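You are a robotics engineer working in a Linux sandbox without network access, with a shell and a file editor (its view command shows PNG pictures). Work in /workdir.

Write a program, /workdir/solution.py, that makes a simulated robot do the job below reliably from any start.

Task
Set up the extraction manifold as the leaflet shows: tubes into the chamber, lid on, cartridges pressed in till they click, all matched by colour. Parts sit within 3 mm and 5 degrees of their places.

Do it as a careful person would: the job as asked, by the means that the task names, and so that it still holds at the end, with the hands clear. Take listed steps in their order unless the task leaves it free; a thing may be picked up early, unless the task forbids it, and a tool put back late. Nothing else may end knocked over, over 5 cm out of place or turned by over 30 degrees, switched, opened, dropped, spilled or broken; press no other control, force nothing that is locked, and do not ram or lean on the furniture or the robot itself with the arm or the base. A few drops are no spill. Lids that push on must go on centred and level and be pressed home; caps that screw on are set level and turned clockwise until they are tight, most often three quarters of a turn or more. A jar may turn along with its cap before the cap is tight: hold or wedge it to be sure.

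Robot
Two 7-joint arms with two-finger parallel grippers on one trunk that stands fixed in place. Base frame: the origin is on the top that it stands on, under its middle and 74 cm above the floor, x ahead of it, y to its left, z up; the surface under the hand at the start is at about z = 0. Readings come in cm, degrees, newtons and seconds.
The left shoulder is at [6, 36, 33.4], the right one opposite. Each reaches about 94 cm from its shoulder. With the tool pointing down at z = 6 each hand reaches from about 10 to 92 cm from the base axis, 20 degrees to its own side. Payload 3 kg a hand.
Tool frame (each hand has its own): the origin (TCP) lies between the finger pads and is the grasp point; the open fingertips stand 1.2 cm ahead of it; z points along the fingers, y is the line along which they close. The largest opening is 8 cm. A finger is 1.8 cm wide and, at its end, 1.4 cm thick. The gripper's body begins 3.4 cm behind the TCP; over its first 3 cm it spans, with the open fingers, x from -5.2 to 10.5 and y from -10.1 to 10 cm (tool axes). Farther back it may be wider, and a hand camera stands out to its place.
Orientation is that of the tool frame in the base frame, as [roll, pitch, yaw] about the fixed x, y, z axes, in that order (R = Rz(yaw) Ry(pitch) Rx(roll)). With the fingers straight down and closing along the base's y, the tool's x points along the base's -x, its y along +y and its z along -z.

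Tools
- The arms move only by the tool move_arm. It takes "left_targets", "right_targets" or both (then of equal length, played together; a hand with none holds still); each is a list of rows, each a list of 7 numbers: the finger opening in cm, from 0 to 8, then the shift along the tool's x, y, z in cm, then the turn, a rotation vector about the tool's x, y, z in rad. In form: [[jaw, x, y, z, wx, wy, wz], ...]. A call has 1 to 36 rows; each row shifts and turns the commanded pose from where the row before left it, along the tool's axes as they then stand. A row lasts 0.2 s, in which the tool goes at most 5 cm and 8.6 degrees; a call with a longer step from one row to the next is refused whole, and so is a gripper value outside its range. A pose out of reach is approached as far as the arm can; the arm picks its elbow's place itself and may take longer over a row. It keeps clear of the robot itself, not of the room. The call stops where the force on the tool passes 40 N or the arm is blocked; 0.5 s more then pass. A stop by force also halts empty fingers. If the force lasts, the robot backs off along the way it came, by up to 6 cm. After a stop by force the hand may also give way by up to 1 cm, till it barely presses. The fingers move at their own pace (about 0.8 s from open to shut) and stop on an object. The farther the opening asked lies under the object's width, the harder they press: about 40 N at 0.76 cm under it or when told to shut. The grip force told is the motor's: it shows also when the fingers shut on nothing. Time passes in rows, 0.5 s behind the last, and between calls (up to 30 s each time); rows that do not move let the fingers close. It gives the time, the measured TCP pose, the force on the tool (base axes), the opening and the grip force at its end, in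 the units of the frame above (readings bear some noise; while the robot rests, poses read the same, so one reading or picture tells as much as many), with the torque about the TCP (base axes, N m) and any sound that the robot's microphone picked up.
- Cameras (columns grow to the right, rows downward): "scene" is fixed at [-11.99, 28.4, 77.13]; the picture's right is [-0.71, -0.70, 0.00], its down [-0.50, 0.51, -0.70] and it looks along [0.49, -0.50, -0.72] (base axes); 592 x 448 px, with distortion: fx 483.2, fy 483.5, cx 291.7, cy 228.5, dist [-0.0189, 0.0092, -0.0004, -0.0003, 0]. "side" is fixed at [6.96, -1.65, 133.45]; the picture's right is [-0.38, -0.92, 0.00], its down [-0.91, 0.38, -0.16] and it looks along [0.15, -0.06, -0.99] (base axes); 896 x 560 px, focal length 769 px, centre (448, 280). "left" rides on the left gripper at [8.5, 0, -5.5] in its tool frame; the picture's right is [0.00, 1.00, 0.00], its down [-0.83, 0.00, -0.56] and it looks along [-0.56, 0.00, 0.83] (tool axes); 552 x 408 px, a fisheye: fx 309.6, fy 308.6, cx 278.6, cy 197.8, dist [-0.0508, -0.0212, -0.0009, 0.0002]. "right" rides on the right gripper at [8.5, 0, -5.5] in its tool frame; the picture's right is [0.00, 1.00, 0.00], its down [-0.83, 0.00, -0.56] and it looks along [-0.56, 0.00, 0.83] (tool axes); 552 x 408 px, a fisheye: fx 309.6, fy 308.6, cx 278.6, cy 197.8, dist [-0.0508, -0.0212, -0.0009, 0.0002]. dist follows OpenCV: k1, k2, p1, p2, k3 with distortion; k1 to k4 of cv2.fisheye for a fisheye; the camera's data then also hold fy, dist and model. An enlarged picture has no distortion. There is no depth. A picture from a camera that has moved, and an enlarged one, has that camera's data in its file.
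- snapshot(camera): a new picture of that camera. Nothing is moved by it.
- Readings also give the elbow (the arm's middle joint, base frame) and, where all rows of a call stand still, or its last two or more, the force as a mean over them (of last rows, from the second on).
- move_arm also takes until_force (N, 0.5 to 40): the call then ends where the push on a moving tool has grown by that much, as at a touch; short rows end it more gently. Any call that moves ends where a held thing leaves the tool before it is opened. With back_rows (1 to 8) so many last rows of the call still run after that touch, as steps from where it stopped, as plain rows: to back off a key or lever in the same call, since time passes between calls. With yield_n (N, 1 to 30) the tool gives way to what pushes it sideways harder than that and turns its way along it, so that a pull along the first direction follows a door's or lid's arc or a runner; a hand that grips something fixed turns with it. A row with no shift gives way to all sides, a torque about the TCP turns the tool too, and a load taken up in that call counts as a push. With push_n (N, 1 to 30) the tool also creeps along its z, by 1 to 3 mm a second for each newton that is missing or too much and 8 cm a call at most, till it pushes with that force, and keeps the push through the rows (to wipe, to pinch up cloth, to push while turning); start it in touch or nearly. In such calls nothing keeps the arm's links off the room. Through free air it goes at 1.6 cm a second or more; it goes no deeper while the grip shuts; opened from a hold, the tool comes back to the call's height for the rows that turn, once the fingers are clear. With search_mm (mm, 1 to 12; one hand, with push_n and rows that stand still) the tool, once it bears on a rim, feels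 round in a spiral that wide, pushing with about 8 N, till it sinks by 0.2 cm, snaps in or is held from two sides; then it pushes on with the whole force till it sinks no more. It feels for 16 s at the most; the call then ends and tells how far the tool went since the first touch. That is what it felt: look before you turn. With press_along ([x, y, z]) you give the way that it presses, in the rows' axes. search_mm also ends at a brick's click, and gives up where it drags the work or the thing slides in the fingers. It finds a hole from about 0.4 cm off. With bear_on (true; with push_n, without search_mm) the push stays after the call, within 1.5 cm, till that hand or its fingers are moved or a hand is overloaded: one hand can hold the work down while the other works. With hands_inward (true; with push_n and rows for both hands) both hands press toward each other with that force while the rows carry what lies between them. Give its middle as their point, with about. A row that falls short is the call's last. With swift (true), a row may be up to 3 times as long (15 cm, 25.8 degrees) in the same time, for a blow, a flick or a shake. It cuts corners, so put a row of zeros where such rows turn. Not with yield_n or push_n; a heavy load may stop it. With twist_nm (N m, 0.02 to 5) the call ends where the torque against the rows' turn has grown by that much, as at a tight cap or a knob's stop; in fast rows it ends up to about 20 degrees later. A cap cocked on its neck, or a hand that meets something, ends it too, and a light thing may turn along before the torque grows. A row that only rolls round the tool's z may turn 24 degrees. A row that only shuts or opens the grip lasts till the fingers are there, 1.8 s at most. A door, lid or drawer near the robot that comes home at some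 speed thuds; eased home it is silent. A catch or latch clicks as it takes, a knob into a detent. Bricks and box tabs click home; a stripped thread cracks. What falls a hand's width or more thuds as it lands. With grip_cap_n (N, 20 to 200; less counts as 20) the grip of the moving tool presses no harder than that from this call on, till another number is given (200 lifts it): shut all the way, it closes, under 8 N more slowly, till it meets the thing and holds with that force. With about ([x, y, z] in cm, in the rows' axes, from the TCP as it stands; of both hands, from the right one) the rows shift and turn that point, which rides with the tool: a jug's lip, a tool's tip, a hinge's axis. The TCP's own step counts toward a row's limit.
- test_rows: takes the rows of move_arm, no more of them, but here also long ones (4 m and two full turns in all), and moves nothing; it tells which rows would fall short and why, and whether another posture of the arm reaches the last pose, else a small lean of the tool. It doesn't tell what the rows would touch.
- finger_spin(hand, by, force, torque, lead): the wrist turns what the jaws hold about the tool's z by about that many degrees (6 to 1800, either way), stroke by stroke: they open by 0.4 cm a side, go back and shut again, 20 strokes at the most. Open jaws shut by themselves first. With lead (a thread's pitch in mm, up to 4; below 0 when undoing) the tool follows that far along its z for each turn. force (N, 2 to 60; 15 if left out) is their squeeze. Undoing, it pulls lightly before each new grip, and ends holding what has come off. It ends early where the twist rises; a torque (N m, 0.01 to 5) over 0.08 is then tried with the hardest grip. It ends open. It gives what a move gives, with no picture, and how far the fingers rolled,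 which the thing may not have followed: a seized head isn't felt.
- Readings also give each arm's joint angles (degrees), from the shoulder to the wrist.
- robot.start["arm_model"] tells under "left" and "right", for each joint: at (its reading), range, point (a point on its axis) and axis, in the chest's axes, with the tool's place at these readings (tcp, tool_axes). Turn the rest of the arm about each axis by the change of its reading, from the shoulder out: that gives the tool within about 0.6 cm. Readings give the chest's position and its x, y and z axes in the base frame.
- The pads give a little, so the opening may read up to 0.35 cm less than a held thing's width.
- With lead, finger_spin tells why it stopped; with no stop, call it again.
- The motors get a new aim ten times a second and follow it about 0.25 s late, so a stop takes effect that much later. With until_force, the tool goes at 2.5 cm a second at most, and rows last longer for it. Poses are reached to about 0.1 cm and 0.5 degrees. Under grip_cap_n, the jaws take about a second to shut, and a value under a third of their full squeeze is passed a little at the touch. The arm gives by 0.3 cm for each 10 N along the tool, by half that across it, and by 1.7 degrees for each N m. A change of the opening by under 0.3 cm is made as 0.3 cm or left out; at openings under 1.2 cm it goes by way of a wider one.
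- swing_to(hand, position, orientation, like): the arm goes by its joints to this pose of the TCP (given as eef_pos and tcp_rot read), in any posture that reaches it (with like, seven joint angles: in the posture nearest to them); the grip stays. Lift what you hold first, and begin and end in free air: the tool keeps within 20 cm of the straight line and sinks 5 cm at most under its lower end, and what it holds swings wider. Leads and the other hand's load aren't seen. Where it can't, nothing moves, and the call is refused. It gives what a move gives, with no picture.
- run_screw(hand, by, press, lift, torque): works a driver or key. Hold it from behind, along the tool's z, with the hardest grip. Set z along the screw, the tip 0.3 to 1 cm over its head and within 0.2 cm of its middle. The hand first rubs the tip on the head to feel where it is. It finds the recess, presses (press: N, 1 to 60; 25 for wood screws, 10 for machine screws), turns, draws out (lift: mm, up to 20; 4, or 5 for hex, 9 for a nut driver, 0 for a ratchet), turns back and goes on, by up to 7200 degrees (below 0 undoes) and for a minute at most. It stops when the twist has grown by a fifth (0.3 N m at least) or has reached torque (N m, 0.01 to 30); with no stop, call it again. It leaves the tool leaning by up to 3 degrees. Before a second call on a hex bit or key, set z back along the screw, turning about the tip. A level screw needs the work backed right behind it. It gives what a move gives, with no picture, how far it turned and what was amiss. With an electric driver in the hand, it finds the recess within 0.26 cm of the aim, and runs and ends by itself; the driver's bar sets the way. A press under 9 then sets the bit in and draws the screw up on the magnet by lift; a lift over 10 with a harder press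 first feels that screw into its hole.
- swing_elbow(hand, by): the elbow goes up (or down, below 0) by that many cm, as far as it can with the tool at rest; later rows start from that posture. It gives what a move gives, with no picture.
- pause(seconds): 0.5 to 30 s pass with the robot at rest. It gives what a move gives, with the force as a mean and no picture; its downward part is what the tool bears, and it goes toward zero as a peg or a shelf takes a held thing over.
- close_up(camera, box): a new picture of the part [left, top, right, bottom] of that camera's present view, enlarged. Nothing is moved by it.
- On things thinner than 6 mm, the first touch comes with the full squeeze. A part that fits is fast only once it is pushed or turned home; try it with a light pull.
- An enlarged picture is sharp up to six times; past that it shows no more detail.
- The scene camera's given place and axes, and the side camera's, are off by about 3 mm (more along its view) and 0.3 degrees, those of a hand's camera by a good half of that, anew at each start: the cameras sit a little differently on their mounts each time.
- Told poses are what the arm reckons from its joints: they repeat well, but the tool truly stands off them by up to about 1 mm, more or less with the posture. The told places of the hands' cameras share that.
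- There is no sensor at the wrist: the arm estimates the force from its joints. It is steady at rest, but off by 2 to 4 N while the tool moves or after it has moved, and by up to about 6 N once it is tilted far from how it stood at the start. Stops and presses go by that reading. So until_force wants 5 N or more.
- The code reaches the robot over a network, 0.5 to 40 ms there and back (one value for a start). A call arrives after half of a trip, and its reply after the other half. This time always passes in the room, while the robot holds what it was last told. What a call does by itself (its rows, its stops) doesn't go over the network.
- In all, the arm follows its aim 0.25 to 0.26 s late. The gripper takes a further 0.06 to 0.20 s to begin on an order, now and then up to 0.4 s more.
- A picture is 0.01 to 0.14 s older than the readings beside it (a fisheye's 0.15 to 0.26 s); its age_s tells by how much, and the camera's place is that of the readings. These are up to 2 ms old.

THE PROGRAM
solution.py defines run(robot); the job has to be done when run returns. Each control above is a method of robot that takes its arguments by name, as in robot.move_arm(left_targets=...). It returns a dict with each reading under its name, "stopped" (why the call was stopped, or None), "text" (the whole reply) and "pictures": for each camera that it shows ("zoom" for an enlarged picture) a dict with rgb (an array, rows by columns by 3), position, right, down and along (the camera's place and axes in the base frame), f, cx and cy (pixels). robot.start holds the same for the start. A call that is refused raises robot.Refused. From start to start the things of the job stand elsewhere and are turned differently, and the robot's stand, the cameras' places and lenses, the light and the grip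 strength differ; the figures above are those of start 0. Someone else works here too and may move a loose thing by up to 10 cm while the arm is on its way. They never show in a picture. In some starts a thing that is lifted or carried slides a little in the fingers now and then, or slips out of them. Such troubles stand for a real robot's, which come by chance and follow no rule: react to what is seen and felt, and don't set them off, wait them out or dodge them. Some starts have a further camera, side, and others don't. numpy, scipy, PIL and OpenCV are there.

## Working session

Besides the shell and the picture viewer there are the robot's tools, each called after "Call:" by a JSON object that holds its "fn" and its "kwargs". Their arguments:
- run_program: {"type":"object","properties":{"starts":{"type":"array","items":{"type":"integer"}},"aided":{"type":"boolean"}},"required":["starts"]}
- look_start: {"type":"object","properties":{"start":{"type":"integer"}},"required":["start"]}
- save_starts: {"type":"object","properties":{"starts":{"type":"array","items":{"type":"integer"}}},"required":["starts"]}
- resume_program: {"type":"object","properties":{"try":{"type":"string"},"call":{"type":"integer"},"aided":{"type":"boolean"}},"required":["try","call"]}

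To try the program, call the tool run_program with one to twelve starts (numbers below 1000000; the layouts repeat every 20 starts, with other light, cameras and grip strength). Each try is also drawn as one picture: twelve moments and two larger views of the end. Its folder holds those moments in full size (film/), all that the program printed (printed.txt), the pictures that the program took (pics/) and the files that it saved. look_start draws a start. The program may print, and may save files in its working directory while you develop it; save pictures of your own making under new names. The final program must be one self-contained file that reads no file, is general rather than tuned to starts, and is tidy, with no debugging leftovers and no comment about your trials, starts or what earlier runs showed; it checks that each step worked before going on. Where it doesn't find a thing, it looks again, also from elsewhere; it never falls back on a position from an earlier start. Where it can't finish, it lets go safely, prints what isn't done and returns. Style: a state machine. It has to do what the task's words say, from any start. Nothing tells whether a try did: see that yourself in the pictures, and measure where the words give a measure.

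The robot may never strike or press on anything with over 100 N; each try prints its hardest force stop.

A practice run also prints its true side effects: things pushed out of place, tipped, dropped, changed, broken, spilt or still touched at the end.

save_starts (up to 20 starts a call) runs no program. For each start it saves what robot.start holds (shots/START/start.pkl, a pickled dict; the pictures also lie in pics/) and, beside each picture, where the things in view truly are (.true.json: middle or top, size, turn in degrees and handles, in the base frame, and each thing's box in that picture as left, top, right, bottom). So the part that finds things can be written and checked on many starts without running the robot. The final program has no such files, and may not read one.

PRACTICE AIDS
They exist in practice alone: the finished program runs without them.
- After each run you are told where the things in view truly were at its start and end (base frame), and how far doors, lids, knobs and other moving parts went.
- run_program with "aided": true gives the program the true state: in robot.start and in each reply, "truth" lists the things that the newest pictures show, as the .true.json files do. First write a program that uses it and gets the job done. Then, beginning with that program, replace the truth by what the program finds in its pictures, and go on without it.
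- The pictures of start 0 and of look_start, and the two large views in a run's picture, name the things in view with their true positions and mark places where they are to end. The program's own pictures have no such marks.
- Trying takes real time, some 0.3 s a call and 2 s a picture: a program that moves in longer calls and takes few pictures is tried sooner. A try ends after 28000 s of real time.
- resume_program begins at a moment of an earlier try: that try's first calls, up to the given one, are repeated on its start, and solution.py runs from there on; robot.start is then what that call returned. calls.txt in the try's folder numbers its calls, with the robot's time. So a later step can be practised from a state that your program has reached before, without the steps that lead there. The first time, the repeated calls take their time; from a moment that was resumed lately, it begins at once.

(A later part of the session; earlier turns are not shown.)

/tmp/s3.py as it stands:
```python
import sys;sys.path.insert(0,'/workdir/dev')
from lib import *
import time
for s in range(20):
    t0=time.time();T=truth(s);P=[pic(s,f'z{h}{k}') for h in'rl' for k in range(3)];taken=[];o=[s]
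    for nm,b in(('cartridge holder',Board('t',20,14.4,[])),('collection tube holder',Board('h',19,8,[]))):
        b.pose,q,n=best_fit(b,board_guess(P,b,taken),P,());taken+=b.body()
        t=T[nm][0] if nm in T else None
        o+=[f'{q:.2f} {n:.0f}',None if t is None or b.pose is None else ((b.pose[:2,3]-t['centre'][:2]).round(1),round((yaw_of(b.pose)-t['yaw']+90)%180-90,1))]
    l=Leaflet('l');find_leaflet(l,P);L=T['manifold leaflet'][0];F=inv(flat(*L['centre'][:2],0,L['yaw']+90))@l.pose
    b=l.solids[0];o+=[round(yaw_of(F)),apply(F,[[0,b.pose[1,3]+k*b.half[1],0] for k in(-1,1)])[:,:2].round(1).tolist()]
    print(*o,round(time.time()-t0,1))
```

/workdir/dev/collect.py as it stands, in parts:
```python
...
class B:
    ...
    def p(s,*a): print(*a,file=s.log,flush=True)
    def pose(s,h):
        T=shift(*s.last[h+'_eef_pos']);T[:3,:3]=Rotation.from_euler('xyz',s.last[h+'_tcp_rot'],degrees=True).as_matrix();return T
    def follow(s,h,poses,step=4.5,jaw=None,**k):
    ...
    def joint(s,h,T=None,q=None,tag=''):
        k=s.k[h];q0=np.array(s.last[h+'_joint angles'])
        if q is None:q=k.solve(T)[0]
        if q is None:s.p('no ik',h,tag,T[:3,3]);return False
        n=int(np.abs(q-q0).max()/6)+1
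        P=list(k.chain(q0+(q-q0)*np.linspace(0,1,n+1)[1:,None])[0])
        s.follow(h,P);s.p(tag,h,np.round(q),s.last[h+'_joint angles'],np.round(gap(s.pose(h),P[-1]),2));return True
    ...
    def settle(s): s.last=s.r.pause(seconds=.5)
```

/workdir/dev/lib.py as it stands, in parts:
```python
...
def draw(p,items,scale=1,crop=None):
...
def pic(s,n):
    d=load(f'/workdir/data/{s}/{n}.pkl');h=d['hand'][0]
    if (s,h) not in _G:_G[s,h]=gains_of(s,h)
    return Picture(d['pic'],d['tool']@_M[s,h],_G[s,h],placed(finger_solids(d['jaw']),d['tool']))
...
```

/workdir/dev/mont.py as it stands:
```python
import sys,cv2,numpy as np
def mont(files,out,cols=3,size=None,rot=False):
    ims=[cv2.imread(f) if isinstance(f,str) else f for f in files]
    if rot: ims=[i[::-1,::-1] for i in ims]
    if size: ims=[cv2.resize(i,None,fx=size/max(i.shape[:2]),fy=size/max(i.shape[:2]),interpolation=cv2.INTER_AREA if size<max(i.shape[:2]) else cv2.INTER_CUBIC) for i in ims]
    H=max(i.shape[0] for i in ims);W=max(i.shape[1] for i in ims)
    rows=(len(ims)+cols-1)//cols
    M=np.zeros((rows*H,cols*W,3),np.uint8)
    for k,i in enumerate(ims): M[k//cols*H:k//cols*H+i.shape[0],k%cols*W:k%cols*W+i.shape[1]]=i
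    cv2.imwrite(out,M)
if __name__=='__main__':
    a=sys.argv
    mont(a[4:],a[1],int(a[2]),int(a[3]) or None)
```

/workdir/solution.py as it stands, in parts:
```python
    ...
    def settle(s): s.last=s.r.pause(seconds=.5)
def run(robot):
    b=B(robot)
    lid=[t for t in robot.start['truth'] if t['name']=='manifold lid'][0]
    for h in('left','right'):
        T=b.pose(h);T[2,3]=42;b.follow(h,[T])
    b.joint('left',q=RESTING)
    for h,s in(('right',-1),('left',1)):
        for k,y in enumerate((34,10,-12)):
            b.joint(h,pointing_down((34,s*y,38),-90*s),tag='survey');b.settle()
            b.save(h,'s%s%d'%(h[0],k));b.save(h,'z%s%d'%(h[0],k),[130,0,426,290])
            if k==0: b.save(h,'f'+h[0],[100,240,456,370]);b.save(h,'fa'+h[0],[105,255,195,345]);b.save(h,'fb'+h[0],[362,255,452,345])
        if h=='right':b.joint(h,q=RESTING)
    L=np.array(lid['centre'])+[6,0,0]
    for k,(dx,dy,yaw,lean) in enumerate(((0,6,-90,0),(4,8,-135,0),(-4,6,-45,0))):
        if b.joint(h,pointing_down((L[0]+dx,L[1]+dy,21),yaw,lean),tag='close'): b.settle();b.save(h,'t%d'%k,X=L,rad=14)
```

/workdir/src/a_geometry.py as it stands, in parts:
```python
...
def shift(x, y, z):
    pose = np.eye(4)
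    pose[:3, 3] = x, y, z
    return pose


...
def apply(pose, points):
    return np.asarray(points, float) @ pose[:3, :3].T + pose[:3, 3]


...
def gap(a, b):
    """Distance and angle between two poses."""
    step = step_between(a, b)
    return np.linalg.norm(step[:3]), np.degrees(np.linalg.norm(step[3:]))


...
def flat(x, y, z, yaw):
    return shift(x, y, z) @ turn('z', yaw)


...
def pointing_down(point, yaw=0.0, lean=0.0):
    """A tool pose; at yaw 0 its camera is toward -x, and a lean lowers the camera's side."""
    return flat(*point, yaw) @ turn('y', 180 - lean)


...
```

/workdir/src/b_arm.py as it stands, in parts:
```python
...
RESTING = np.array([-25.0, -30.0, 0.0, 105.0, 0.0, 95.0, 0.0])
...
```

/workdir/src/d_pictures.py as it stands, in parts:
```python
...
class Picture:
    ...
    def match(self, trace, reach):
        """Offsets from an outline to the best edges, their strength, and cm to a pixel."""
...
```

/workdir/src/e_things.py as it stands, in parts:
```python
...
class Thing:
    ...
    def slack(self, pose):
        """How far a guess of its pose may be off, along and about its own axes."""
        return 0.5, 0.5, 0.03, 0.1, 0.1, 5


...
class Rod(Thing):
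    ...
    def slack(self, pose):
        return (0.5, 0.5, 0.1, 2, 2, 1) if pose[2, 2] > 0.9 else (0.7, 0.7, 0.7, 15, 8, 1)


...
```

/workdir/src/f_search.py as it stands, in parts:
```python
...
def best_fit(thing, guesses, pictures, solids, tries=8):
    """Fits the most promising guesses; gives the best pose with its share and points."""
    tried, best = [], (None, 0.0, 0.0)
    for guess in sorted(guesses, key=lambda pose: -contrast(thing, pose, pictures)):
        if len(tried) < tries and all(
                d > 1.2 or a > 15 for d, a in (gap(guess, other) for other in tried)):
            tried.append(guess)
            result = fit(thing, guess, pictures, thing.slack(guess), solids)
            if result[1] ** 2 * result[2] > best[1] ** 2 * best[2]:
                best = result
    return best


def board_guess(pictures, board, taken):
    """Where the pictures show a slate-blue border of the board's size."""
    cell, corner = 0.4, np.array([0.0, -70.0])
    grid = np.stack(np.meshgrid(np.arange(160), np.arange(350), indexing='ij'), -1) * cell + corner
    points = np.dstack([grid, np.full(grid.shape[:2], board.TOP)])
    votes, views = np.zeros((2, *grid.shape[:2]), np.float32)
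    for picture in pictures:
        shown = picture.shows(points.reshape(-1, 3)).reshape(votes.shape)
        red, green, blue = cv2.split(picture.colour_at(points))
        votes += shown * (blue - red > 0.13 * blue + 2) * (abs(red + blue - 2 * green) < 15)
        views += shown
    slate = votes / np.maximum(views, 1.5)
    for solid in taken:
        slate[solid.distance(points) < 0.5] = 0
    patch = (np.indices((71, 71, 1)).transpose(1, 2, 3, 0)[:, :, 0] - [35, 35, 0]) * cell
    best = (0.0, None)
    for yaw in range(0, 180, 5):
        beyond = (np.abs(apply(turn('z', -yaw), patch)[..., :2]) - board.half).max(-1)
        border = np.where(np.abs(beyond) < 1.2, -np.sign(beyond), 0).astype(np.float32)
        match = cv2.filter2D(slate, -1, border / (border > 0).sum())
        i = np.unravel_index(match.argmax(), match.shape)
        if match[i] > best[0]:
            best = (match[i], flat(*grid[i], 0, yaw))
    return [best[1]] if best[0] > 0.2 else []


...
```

```bash
cd /workdir && python - <<'E'
s=open('/workdir/src/f_search.py').read()
s=s.replace("""        votes += shown * (blue - red > 0.13 * blue + 2) * (abs(red + blue - 2 * green) < 15)
""","""        bluish = np.clip((blue - red - 3) / (0.12 * blue + 1), 0, 1)
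        votes += shown * bluish * (abs(red + blue - 2 * green) < 15)
""")
open('/workdir/src/f_search.py','w').write(s)
E
sed -i 's/l=Leaflet.*//; s/    b=l.solids.*//' /tmp/s3.py
export OMP_NUM_THREADS=1 OPENBLAS_NUM_THREADS=1; python /tmp/s3.py | sed 's/array//g; s/np.float64//g' | awk '{printf "%s;  ", $0} NR%2==0{print ""}'
```

```text
0 0.62 106 (([-0. ,  0.1]), (0.1)) 0.64 185 (([0. , 0.1]), (0.3)) 0.7;  1 0.49 113 (([ 0.1, -0.1]), (0.0)) 0.69 106 (([ 0.1, -0.4]), (0.0)) 0.7;  
2 0.57 124 (([-0. ,  0.1]), (0.5)) 0.68 142 (([-0.1,  0. ]), (0.2)) 0.7;  3 0.60 135 (([0.1, 0.1]), (0.0)) 0.75 142 (([0., 0.]), (0.5)) 0.7;  
4 0.63 118 (([-0. ,  0.2]), (-0.5)) 0.69 154 (([0.1, 0.1]), (-0.5)) 0.8;  5 0.35 65 (([-4.5, 45.2]), (6.7)) 0.20 47 (([  7.6, -45.8]), (-6.1)) 0.7;  
6 0.53 114 (([-0.,  0.]), (-0.1)) 0.63 133 (([-0.1, -0. ]), (-0.1)) 0.7;  7 0.38 81 (([-0. ,  0.2]), (-0.1)) 0.48 95 (([-0.1, -0.3]), (0.3)) 0.7;  
8 0.67 153 (([-0. ,  0.1]), (0.5)) 0.66 142 (([0., 0.]), (0.4)) 0.7;  9 0.51 101 (([0.1, 0.1]), (0.6)) 0.59 145 (([ 0. , -0.1]), (-0.0)) 0.7;  
10 0.66 124 (([-0.1, -0. ]), (0.2)) 0.57 124 (([-0.1, -0.1]), (0.2)) 0.7;  11 0.73 106 (([ 0., -0.]), (-0.5)) 0.61 171 (([ 0.2, -0.2]), (0.4)) 0.7;  
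12 0.59 127 (([0. , 0.1]), (0.4)) 0.64 133 (([ 0., -0.]), (-0.3)) 0.7;  13 0.54 124 (([ 0.1, -0.3]), (-0.2)) 0.43 80 (([-0.1, -0.2]), (0.1)) 0.7;  
14 0.53 115 (([ 0.1, -0. ]), (-0.2)) 0.49 101 (([0. , 0.1]), (0.4)) 0.7;  15 0.47 113 (([0. , 0.1]), (-0.4)) 0.66 108 (([-0.1, -0.1]), (0.1)) 0.7;  
16 0.49 86 (([0., 0.]), (-0.2)) 0.64 141 (([ 0., -0.]), (-0.4)) 0.7;  17 0.64 135 (([0.1, 0.1]), (0.1)) 0.71 157 (([ 0., -0.]), (0.3)) 0.7;  
18 0.52 111 (([ 0.1, -0.1]), (-0.3)) 0.69 145 (([ 0. , -0.1]), (0.1)) 0.8;  19 0.58 132 (([-0.1,  0. ]), (-0.3)) 0.63 118 (([-0.1, -0.1]), (0.6)) 0.7;  
```

```bash
cd /workdir && python - <<'E'
import sys;sys.path.insert(0,'/workdir/dev')
from lib import *
mont([draw(pic(5,f'z{h}{k}'),[]) for h in'rl' for k in range(3)],'/tmp/m.png',6,300)
E
```

```text
(no output)
```

View /tmp/m.png

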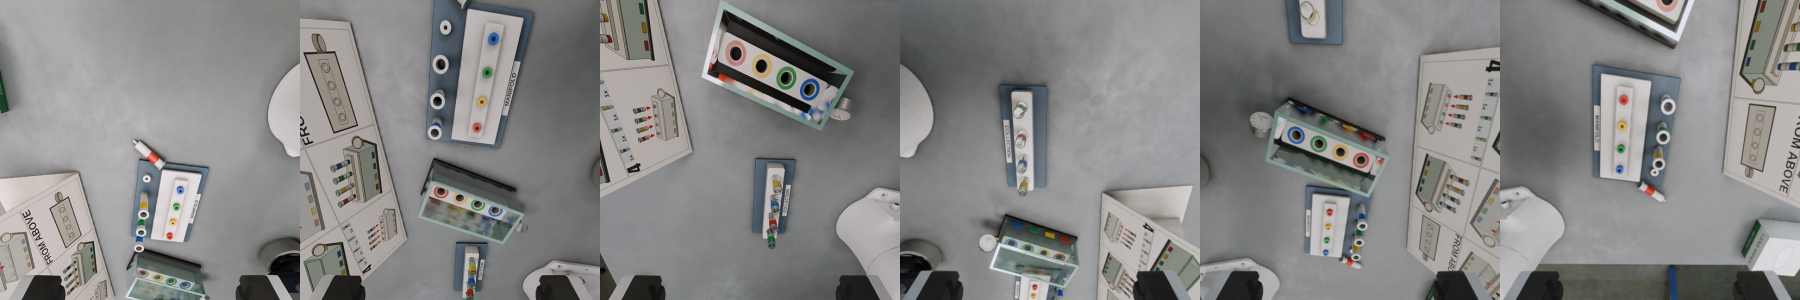

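```bash
cd /workdir && python - <<'E'
s=open('/workdir/src/f_search.py').read()
s=s.replace("""    best = (0.0, None)
    for yaw in range(0, 180, 5):""","""    for yaw in range(0, 180, 5):""")
s=s.replace("""        i = np.unravel_index(match.argmax(), match.shape)
        if match[i] > best[0]:
            best = (match[i], flat(*grid[i], 0, yaw))
    return [best[1]] if best[0] > 0.2 else []
""","""        peaks = (match == cv2.dilate(match, np.ones((31, 31)))) & (match > 0.15)
        yield from (flat(x, y, 0, yaw) for x, y in grid[peaks])
""").replace("def board_guess(","def board_guesses(").replace("Where the pictures show a slate-blue border of the board's size.","Poses at which the pictures show a slate-blue border of the board's size.")
open('/workdir/src/f_search.py','w').write(s)
E
sed -i 's/board_guess(/board_guesses(/' /tmp/s3.py
export OMP_NUM_THREADS=1 OPENBLAS_NUM_THREADS=1; python /tmp/s3.py | sed 's/array//g; s/np.float64//g' | awk '{printf "%s;  ", $0} NR%2==0{print ""}'
```

```text
0 0.62 106 (([-0. ,  0.1]), (0.1)) 0.64 185 (([0. , 0.1]), (0.3)) 1.3;  1 0.49 113 (([ 0.1, -0.1]), (0.0)) 0.69 106 (([ 0.1, -0.4]), (0.0)) 1.2;  
2 0.57 124 (([-0. ,  0.1]), (0.5)) 0.68 142 (([-0.1,  0. ]), (0.2)) 1.3;  3 0.60 135 (([0.1, 0.1]), (0.0)) 0.75 142 (([0., 0.]), (0.5)) 1.3;  
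4 0.63 118 (([-0. ,  0.2]), (-0.5)) 0.69 154 (([0.1, 0.1]), (-0.5)) 1.3;  5 0.66 164 (([-0. ,  0.1]), (0.4)) 0.75 141 (([-0., -0.]), (-0.3)) 1.3;  
6 0.53 114 (([-0.,  0.]), (-0.1)) 0.63 133 (([-0.1, -0. ]), (-0.1)) 1.3;  7 0.38 81 (([-0. ,  0.2]), (-0.1)) 0.48 95 (([-0.1, -0.3]), (0.3)) 1.3;  
8 0.67 153 (([-0. ,  0.1]), (0.5)) 0.66 142 (([0., 0.]), (0.4)) 1.3;  9 0.52 101 (([0.1, 0.1]), (0.5)) 0.59 145 (([ 0. , -0.1]), (-0.0)) 1.2;  
10 0.66 124 (([-0.1, -0. ]), (0.2)) 0.57 124 (([-0.1, -0.1]), (0.2)) 1.3;  11 0.73 106 (([ 0., -0.]), (-0.5)) 0.61 171 (([ 0.2, -0.2]), (0.4)) 1.2;  
12 0.59 127 (([0. , 0.1]), (0.4)) 0.64 133 (([ 0., -0.]), (-0.3)) 1.2;  13 0.54 124 (([ 0.1, -0.3]), (-0.2)) 0.43 80 (([-0.1, -0.2]), (0.1)) 1.2;  
14 0.53 115 (([ 0.1, -0. ]), (-0.2)) 0.49 101 (([0.1, 0.1]), (0.4)) 1.2;  15 0.47 113 (([0. , 0.1]), (-0.4)) 0.66 108 (([-0.1, -0.1]), (0.1)) 1.1;  
16 0.43 70 (([-3.1, -2.4]), (89.9)) 0.64 141 (([ 0., -0.]), (-0.4)) 1.2;  17 0.64 135 (([0.1, 0.1]), (0.1)) 0.71 157 (([ 0., -0.]), (0.3)) 1.3;  
18 0.52 111 (([ 0.1, -0.1]), (-0.3)) 0.69 145 (([ 0. , -0.1]), (0.1)) 1.2;  19 0.58 132 (([-0.1,  0. ]), (-0.3)) 0.63 118 (([-0.1, -0.1]), (0.5)) 1.2;  
```

```bash
cd /workdir && python - <<'E'
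s=open('/workdir/src/f_search.py').read()
s=s.replace("""        if len(tried) < tries and all(
                d > 1.2 or a > 15 for d, a in (gap(guess, other) for other in tried)):
            tried.append(guess)
            result = fit(thing, guess, pictures, thing.slack(guess), solids)
""","""        slack = thing.slack(guess)
        if len(tried) < tries and all(
                d > 1.2 or a > 0.8 * max(slack) for d, a in (gap(guess, other) for other in tried)):
            tried.append(guess)
            result = fit(thing, guess, pictures, slack, solids)
""")
open('/workdir/src/f_search.py','w').write(s)
s=open('dev/collect.py').read()
s=s[:s.index('def run(robot):')]+'''
def run(robot):
    np.set_printoptions(precision=3,suppress=True,linewidth=170)
    b=B(robot);h='left'
    b.joint('right',q=RESTING)
    def err(T):
        M=b.pose(h);return (apply(M,[0,0,6])-apply(T,[0,0,6])), np.round(gap(M,T),2), b.last[h+'_ft_force']
    for P,yaw in(((30,-5,26),-60),((24,8,26),20),((34,0,26),-150)):
        T=pointing_down(P,yaw)
        b.joint(h,T);b.p('arrive',*err(T));b.settle();b.p('settled',*err(T));b.settle();b.p('settled2',*err(T))
        for i in range(3):
            b.follow(h,[T]);b.p(' corr',*err(T));b.settle();b.p('  settled',*err(T))
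        for d in((.05,0,0),(0,.05,0),(-.1,0,0),(0,-.1,0),(0,0,-.5),(0,0,-.5),(0,0,-1),(0,0,1.5)):
            T=shift(*d)@b.pose(h);b.follow(h,[T],step=.25);b.p(' small',d,*err(T));b.settle();b.p('  settled',*err(T))
        T=shift(0,0,-1.5)@b.pose(h);t=b.last['clock'];b.follow(h,[T],step=.1,until_force=5);b.p(' guarded',*err(T),b.last['clock']-t)
        T=shift(0,0,8)@b.pose(h);b.follow(h,[T]);b.settle()
        for uf in(5,8):
          T=shift(0,0,-8)@b.pose(h);t=b.last['clock'];b.follow(h,[T],step=.5,until_force=uf);b.p(' guarded8',*err(T),b.last['clock']-t,b.last['stopped'])
          T=shift(0,0,8)@b.pose(h);b.follow(h,[T],step=.5,until_force=uf);b.p(' up',b.last['stopped'])
        for j in(3,2.2,2.0,1.6,0,1.0,8):
            b.follow(h,[b.pose(h)],jaw=j);b.p(' jaw',j,b.last[h+'_grip_width'],b.last[h+'_finger_force'],b.last['clock'])
    b.p(b.last['text'])
'''
open('/tmp/exp.py','w').write(s)
E
cat src/a_geometry.py src/b_arm.py /tmp/exp.py > solution.py
```

```text
Traceback (most recent call last):
  File "<stdin>", line 14, in <module>
ValueError: substring not found
cat: /tmp/exp.py: No such file or directory
```

Call:
{"fn": "run_program", "kwargs": {"starts": [1], "aided": true}}

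```text
start 1: the program crashed; ended at 0 s after 0 calls; force stops 0; side effects: none; picture: runs/012_start1/film.png
truly, at the start (base frame, cm): manifold chamber middle [28.7, 9.1, 4.8], turned 60.0 degrees; collection tube middle [35.4, 41.7, 4.6], turned -94.0 degrees; collection tube middle [35.1, 37.3, 4.6], turned -94.0 degrees; collection tube middle [34.8, 32.9, 4.6], turned -94.0 degrees; collection tube middle [34.5, 28.5, 4.6], turned -94.0 degrees; manifold lid middle [27.9, -18.9, 2.6], turned -87.0 degrees; extraction cartridge middle [34.4, -11.9, 4.7], turned -87.0 degrees; extraction cartridge middle [34.6, -16.3, 4.7], turned -87.0 degrees; extraction cartridge middle [34.8, -20.7, 4.7], turned -87.0 degrees; extraction cartridge middle [35.1, -25.1, 4.7], turned -87.0 degrees; manifold leaflet middle [57.8, 12.1, 13.3], turned -101.0 degrees; collection tube holder middle [34.9, 35.1, 1.7], turned -94.0 degrees; lens wipe box middle [64.0, -41.0, 3.5], turned -97.0 degrees; label tape roll middle [64.0, 59.0, 1.0], turned -90.0 degrees; cartridge holder middle [29.5, -18.8, 1.0], turned -87.0 degrees
truly, at the end (base frame, cm): manifold chamber middle [28.7, 9.1, 4.8], turned 60.0 degrees; collection tube middle [35.4, 41.7, 4.6], turned -94.0 degrees; collection tube middle [35.1, 37.3, 4.6], turned -94.0 degrees; collection tube middle [34.8, 32.9, 4.6], turned -94.0 degrees; collection tube middle [34.5, 28.5, 4.6], turned -94.0 degrees; manifold lid middle [27.9, -18.9, 2.6], turned -87.0 degrees; extraction cartridge middle [34.4, -11.9, 4.7], turned -87.0 degrees; extraction cartridge middle [34.6, -16.3, 4.7], turned -87.0 degrees; extraction cartridge middle [34.8, -20.7, 4.7], turned -87.0 degrees; extraction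 cartridge middle [35.1, -25.1, 4.7], turned -87.0 degrees; manifold leaflet middle [57.8, 12.1, 13.3], turned -101.0 degrees; collection tube holder middle [34.9, 35.1, 1.7], turned -94.0 degrees; lens wipe box middle [64.0, -41.0, 3.5], turned -97.0 degrees; label tape roll middle [64.0, 59.0, 1.0], turned -90.0 degrees; cartridge holder middle [29.5, -18.8, 1.0], turned -87.0 degrees
Traceback (most recent call last):
KeyError: 'run'
```

```bash
cd /workdir && d=$(ls -d runs/*_start1 | tail -1); grep -v "settled \[" $d/log.txt | head -5;  head -42 $d/log.txt | cut -c1-110; echo; grep -A100 -m1 "small (0, 0, 1.5)" $d/log.txt | tail -n +14 | grep -v "jaw\|  settled\| up" | cut -c1-100 | head -50; tail -25 $d/log.txt | cut -c1-200 | grep -v truth
```

```text
grep: runs/012_start1/log.txt: No such file or directory
head: cannot open 'runs/012_start1/log.txt' for reading: No such file or directory
grep: runs/012_start1/log.txt: No such file or directory
tail: cannot open 'runs/012_start1/log.txt' for reading: No such file or directory
```

```bash
cd /workdir && cat > /tmp/exp.py <<'E'

def run(robot):
    np.set_printoptions(precision=3,suppress=True,linewidth=170)
    b=B(robot);h='left'
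    b.joint('right',q=RESTING)
    def err(T):
        M=b.pose(h);return (apply(M,[0,0,6])-apply(T,[0,0,6])), np.round(gap(M,T),2), b.last[h+'_ft_force']
    for P,yaw in(((30,-5,26),-60),((28,2,26),20),((34,0,26),-150)):
        T=pointing_down(P,yaw)
        b.joint(h,T);b.p('arrive',*err(T));b.settle();b.p('settled',*err(T));b.settle();b.p('settled2',*err(T))
        for i in range(2):
            b.follow(h,[T]);b.p(' corr',*err(T));b.settle();b.p('  settled',*err(T))
        for d in((.05,0,0),(0,.05,0),(-.1,0,0),(0,-.1,0),(0,0,-.5),(0,0,-1),(0,0,1.5)):
            T=shift(*d)@b.pose(h);b.follow(h,[T],step=.25);b.p(' small',d,*err(T));b.settle();b.p('  settled',*err(T))
        T=shift(0,0,-1.5)@b.pose(h);t=b.last['clock'];b.follow(h,[T],step=.1,until_force=5);b.p(' guarded',*err(T),b.last['clock']-t)
        T=shift(0,0,8)@b.pose(h);b.follow(h,[T]);b.settle()
        for uf in(5,8):
          T=shift(0,0,-8)@b.pose(h);t=b.last['clock'];b.follow(h,[T],step=.5,until_force=uf);b.p(' guarded8',*err(T),b.last['clock']-t,b.last['stopped'])
          T=shift(0,0,8)@b.pose(h);b.follow(h,[T],step=.5,until_force=uf);b.p(' up',b.last['stopped'])
    for j in(3,2.2,2.0,1.6,0,1.0,8):
        b.follow(h,[b.pose(h)],jaw=j);b.p(' jaw',j,b.last[h+'_grip_width'],b.last[h+'_finger_force'],b.last['clock'])
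    b.p(b.last['text'][:900])
E
cat src/a_geometry.py src/b_arm.py dev/collect.py /tmp/exp.py > solution.py; python -c "import solution; print(solution.run)"; grep -n "0.8 \* max" src/f_search.py
```

```text
<function run at 0x7f5c91fdaf20>
57:                d > 1.2 or a > 0.8 * max(slack) for d, a in (gap(guess, other) for other in tried)):
```

Call:
{"fn": "run_program", "kwargs": {"starts": [1], "aided": true}}

```text
start 1: the program ran to its end; ended at 146 s after 92 calls; force stops 0; side effects: none; picture: runs/013_start1/film.png
truly, at the start (base frame, cm): manifold chamber middle [28.7, 9.1, 4.8], turned 60.0 degrees; collection tube middle [35.4, 41.7, 4.6], turned -94.0 degrees; collection tube middle [35.1, 37.3, 4.6], turned -94.0 degrees; collection tube middle [34.8, 32.9, 4.6], turned -94.0 degrees; collection tube middle [34.5, 28.5, 4.6], turned -94.0 degrees; manifold lid middle [27.9, -18.9, 2.6], turned -87.0 degrees; extraction cartridge middle [34.4, -11.9, 4.7], turned -87.0 degrees; extraction cartridge middle [34.6, -16.3, 4.7], turned -87.0 degrees; extraction cartridge middle [34.8, -20.7, 4.7], turned -87.0 degrees; extraction cartridge middle [35.1, -25.1, 4.7], turned -87.0 degrees; manifold leaflet middle [57.8, 12.1, 13.3], turned -101.0 degrees; collection tube holder middle [34.9, 35.1, 1.7], turned -94.0 degrees; lens wipe box middle [64.0, -41.0, 3.5], turned -97.0 degrees; label tape roll middle [64.0, 59.0, 1.0], turned -90.0 degrees; cartridge holder middle [29.5, -18.8, 1.0], turned -87.0 degrees
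truly, at the end (base frame, cm): manifold chamber middle [28.7, 9.1, 4.8], turned 60.0 degrees; collection tube middle [35.4, 41.7, 4.6], turned -94.0 degrees; collection tube middle [35.1, 37.3, 4.6], turned -94.0 degrees; collection tube middle [34.8, 32.9, 4.6], turned -94.0 degrees; collection tube middle [34.5, 28.5, 4.6], turned -94.0 degrees; manifold lid middle [27.9, -18.9, 2.6], turned -87.0 degrees; extraction cartridge middle [34.4, -11.9, 4.7], turned -87.0 degrees; extraction cartridge middle [34.6, -16.3, 4.7], turned -87.0 degrees; extraction cartridge middle [34.8, -20.7, 4.7], turned -87.0 degrees; extraction cartridge middle [35.1, -25.1, 4.7], turned -87.0 degrees; manifold leaflet middle [57.8, 12.1, 13.3], turned -101.0 degrees; cartridge holder middle [29.5, -18.8, 1.0], turned -87.0 degrees
```

```bash
cd /workdir && d=$(ls -d runs/*_start1 | tail -1); head -29 $d/log.txt | cut -c1-110; echo; tail -n +30 $d/log.txt | grep -v "  settled\| up\|settled2" | cut -c1-130
```

```text
 right [-25. -30.   0. 105.   0.  95.   0.] [-4.6, -31.1, -12.6, 104.7, -7.9, 95.9, 7.5] [0.07 0.22]
 left [ 62.  -7.  -3. 138.  -0.  49.   0.] [29.4, -8.1, 30.2, 138.0, 5.1, 49.2, -4.1] [0.09 0.2 ]
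arrive [-0.042 -0.01   0.07 ] [0.09 0.2 ] [0.8, 0.5, -0.3]
settled [-0.001  0.025  0.08 ] [0.08 0.14] [0.7, 0.2, -0.4]
settled2 [-0.001  0.025  0.08 ] [0.08 0.14] [0.6, 0.3, -0.4]
 corr [ 0.019  0.035 -0.04 ] [0.05 0.14] [0.8, 0.1, -0.4]
  settled [ 0.019  0.035 -0.03 ] [0.04 0.14] [1.0, 0.1, -0.5]
 corr [ 0.019  0.035 -0.04 ] [0.05 0.14] [0.6, 0.2, -0.4]
  settled [ 0.019  0.035 -0.04 ] [0.05 0.14] [0.8, 0.1, -0.4]
 small (0.05, 0, 0) [-0.05  0.    0.  ] [0.05 0.  ] [0.7, 0.2, -0.5]
  settled [-0.05  0.    0.  ] [0.05 0.  ] [0.8, 0.1, -0.5]
 small (0, 0.05, 0) [ 0.   -0.05  0.  ] [0.05 0.  ] [0.6, 0.2, -0.4]
  settled [ 0.   -0.05  0.  ] [0.05 0.  ] [0.7, 0.1, -0.4]
 small (-0.1, 0, 0) [ 0.   -0.01 -0.01] [0.01 0.  ] [0.5, -0.1, -0.4]
  settled [-0.01 -0.01  0.  ] [0.01 0.  ] [0.9, 0.1, -0.2]
 small (0, -0.1, 0) [ 0.02 -0.01  0.  ] [0.02 0.  ] [0.6, 0.7, 0.0]
  settled [ 0.02 -0.01  0.  ] [0.02 0.  ] [0.7, 0.9, 0.2]
 small (0, 0, -0.5) [-0.01 -0.01  0.03] [0.03 0.  ] [-0.5, 0.1, 0.6]
  settled [ 0.   -0.01  0.05] [0.05 0.  ] [-0.6, 0.2, 0.5]
 small (0, 0, -1) [ 0.   -0.02  0.04] [0.04 0.  ] [-0.1, 0.0, 1.1]
  settled [-0.01 -0.04 -0.05] [0.06 0.  ] [-0.1, -0.2, 1.3]
 small (0, 0, 1.5) [0.03 0.07 0.  ] [0.08 0.  ] [0.5, -0.9, -0.1]
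  settled [ 0.04  0.07 -0.02] [0.08 0.  ] [0.4, -0.7, -0.3]
 guarded [-0.02 -0.02  0.14] [0.14 0.  ] [0.8, -0.3, -0.4] 3.8000000000000007
 guarded8 [-0.019 -0.045  0.07 ] [0.08 0.1 ] [0.6, -1.0, -0.7] 3.8999999999999986 None
 up None
 guarded8 [ 0.03 -0.05  0.03] [0.07 0.  ] [0.4, 0.6, -0.1] 3.6999999999999957 None
 up None
 left [ 57. -19.   0. 151.   0.  49.  77.] [20.6, -23.4, 36.7, 149.9, 17.9, 50.6, 63.8] [0.06 0.4 ]

arrive [ 0.03 -0.05  0.01] [0.06 0.4 ] [-0.2, -0.1, -0.1]
settled [ 0.043 -0.063  0.03 ] [0.07 0.37] [-0.2, 0.1, -0.2]
 corr [ 0.023  0.047 -0.07 ] [0.09 0.37] [-0.6, 0.2, 0.0]
 corr [-0.019  0.026  0.04 ] [0.06 0.5 ] [-0.8, -0.2, 0.0]
 small (0.05, 0, 0) [-0.05  0.   -0.01] [0.05 0.  ] [-0.8, -0.3, -0.3]
 small (0, 0.05, 0) [ 0.   -0.05  0.  ] [0.05 0.  ] [-0.5, -0.3, -0.2]
 small (-0.1, 0, 0) [0.1 0.  0. ] [0.1 0. ] [-0.8, -0.1, -0.3]
 small (0, -0.1, 0) [-0.08  0.05  0.01] [0.09 0.  ] [-0.8, 0.0, -0.3]
 small (0, 0, -0.5) [0.   0.   0.02] [0.02 0.  ] [-1.2, -0.2, 0.3]
 small (0, 0, -1) [-0.04  -0.004 -0.06 ] [0.07 0.1 ] [-0.7, -0.7, 1.4]
 small (0, 0, 1.5) [ 0.03  0.   -0.01] [0.03 0.  ] [-0.2, -0.2, 0.6]
 guarded [-0.01  -0.014  0.06 ] [0.06 0.1 ] [-0.4, -0.5, 0.8] 3.700000000000003
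 guarded8 [-0.01  0.02  0.02] [0.03 0.  ] [1.0, 0.1, 1.0] 4.0 None
 guarded8 [-0.02  0.06 -0.02] [0.07 0.  ] [1.2, 0.2, 0.6] 3.6999999999999886 None
 left [ 51. -10.   1. 142.   0.  49. -98.] [42.4, -10.2, 9.5, 141.6, 2.4, 48.4, -99.8] [0.1  0.14]
arrive [0.086 0.026 0.   ] [0.1  0.14] [0.0, 0.0, 0.4]
settled [0.066 0.006 0.   ] [0.07 0.14] [0.3, 0.0, 0.4]
 corr [-0.044 -0.034  0.03 ] [0.05 0.14] [0.0, -0.2, -0.1]
 corr [ 0.059  0.046 -0.08 ] [0.11 0.4 ] [0.2, -0.3, 0.0]
 small (0.05, 0, 0) [-0.05  0.    0.  ] [0.05 0.  ] [0.0, -0.1, 0.0]
 small (0, 0.05, 0) [ 0.   -0.05  0.  ] [0.05 0.  ] [0.0, -0.2, 0.1]
 small (-0.1, 0, 0) [-0.03  0.05 -0.02] [0.06 0.  ] [-0.2, -0.3, -0.4]
 small (0, -0.1, 0) [0.03 0.   0.01] [0.03 0.  ] [-0.3, 0.1, -0.3]
 small (0, 0, -0.5) [ 0.01  0.   -0.01] [0.01 0.  ] [-0.7, 0.0, 0.5]
 small (0, 0, -1) [ 0.02 -0.01  0.04] [0.05 0.  ] [-0.4, -0.3, 0.2]
 small (0, 0, 1.5) [ 0.015  0.041 -0.   ] [0.05 0.1 ] [-0.8, -0.7, -0.7]
 guarded [ 0.   -0.06  0.  ] [0.06 0.  ] [-0.1, 0.0, -0.4] 3.700000000000003
 guarded8 [0.03 0.02 0.03] [0.05 0.  ] [-1.1, 0.1, 0.5] 3.8999999999999915 None
 guarded8 [ 0.005 -0.001  0.06 ] [0.06 0.1 ] [0.2, -0.6, 0.0] 3.8999999999999773 None
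 jaw 3 2.98 0.0 140.8
 jaw 2.2 2.18 0.1 141.7
 jaw 2.0 2.18 0.1 142.4
 jaw 1.6 1.58 0.1 143.3
 jaw 0 0.0 23.0 144.2
 jaw 1.0 0.99 0.1 145.1
 jaw 8 7.99 0.1 146.4
clock: 146.4
left_eef_pos: [33.94, -0.02, 32.49]
left_tcp_rot: [-179.7, 0.0, 30.1]
left_ft_force: [0.0, 1.1, 0.1]
left_mean force: [-0.09, 1.27, 0.14]
left_wrist_torque: [-0.01, 0.1, -0.15]
left_grip_width: 7.99
left_finger_force: 0.1
left_joint angles: [41.8, -15.3, 9.9, 136.2, 3.0, 59.2, -100.1]
left_elbow: [4.7, 35.29, 65.99]
right_eef_pos: [40.91, -52.28, 63.94]
right_tcp_rot: [-180.0, 9.7, 155.1]
right_ft_force: [0.0, 1.1, 1.3]
right_mean force: [0.04, 1.12, 1.27]
right_wrist_torque: [-0.17, 0.12, 0.18]
right_grip_width: 7.99
right_finger_force: 0.0
right_joint angles: [-4.6, -31.0, -12.5, 104.6, -7.9, 96.0, 7.5]
right_elbow: [-3.48, -37.0, 64.61]
left joints allow a turn about the tool's z of: [110.0, -250.0]
chest position: [0.01, -0.0, 33.4]
chest axes: [[1.0, 0.0, 0.0], [0.0, 1.0, 0.0], [0.0, 0.0, 1.0]]
```

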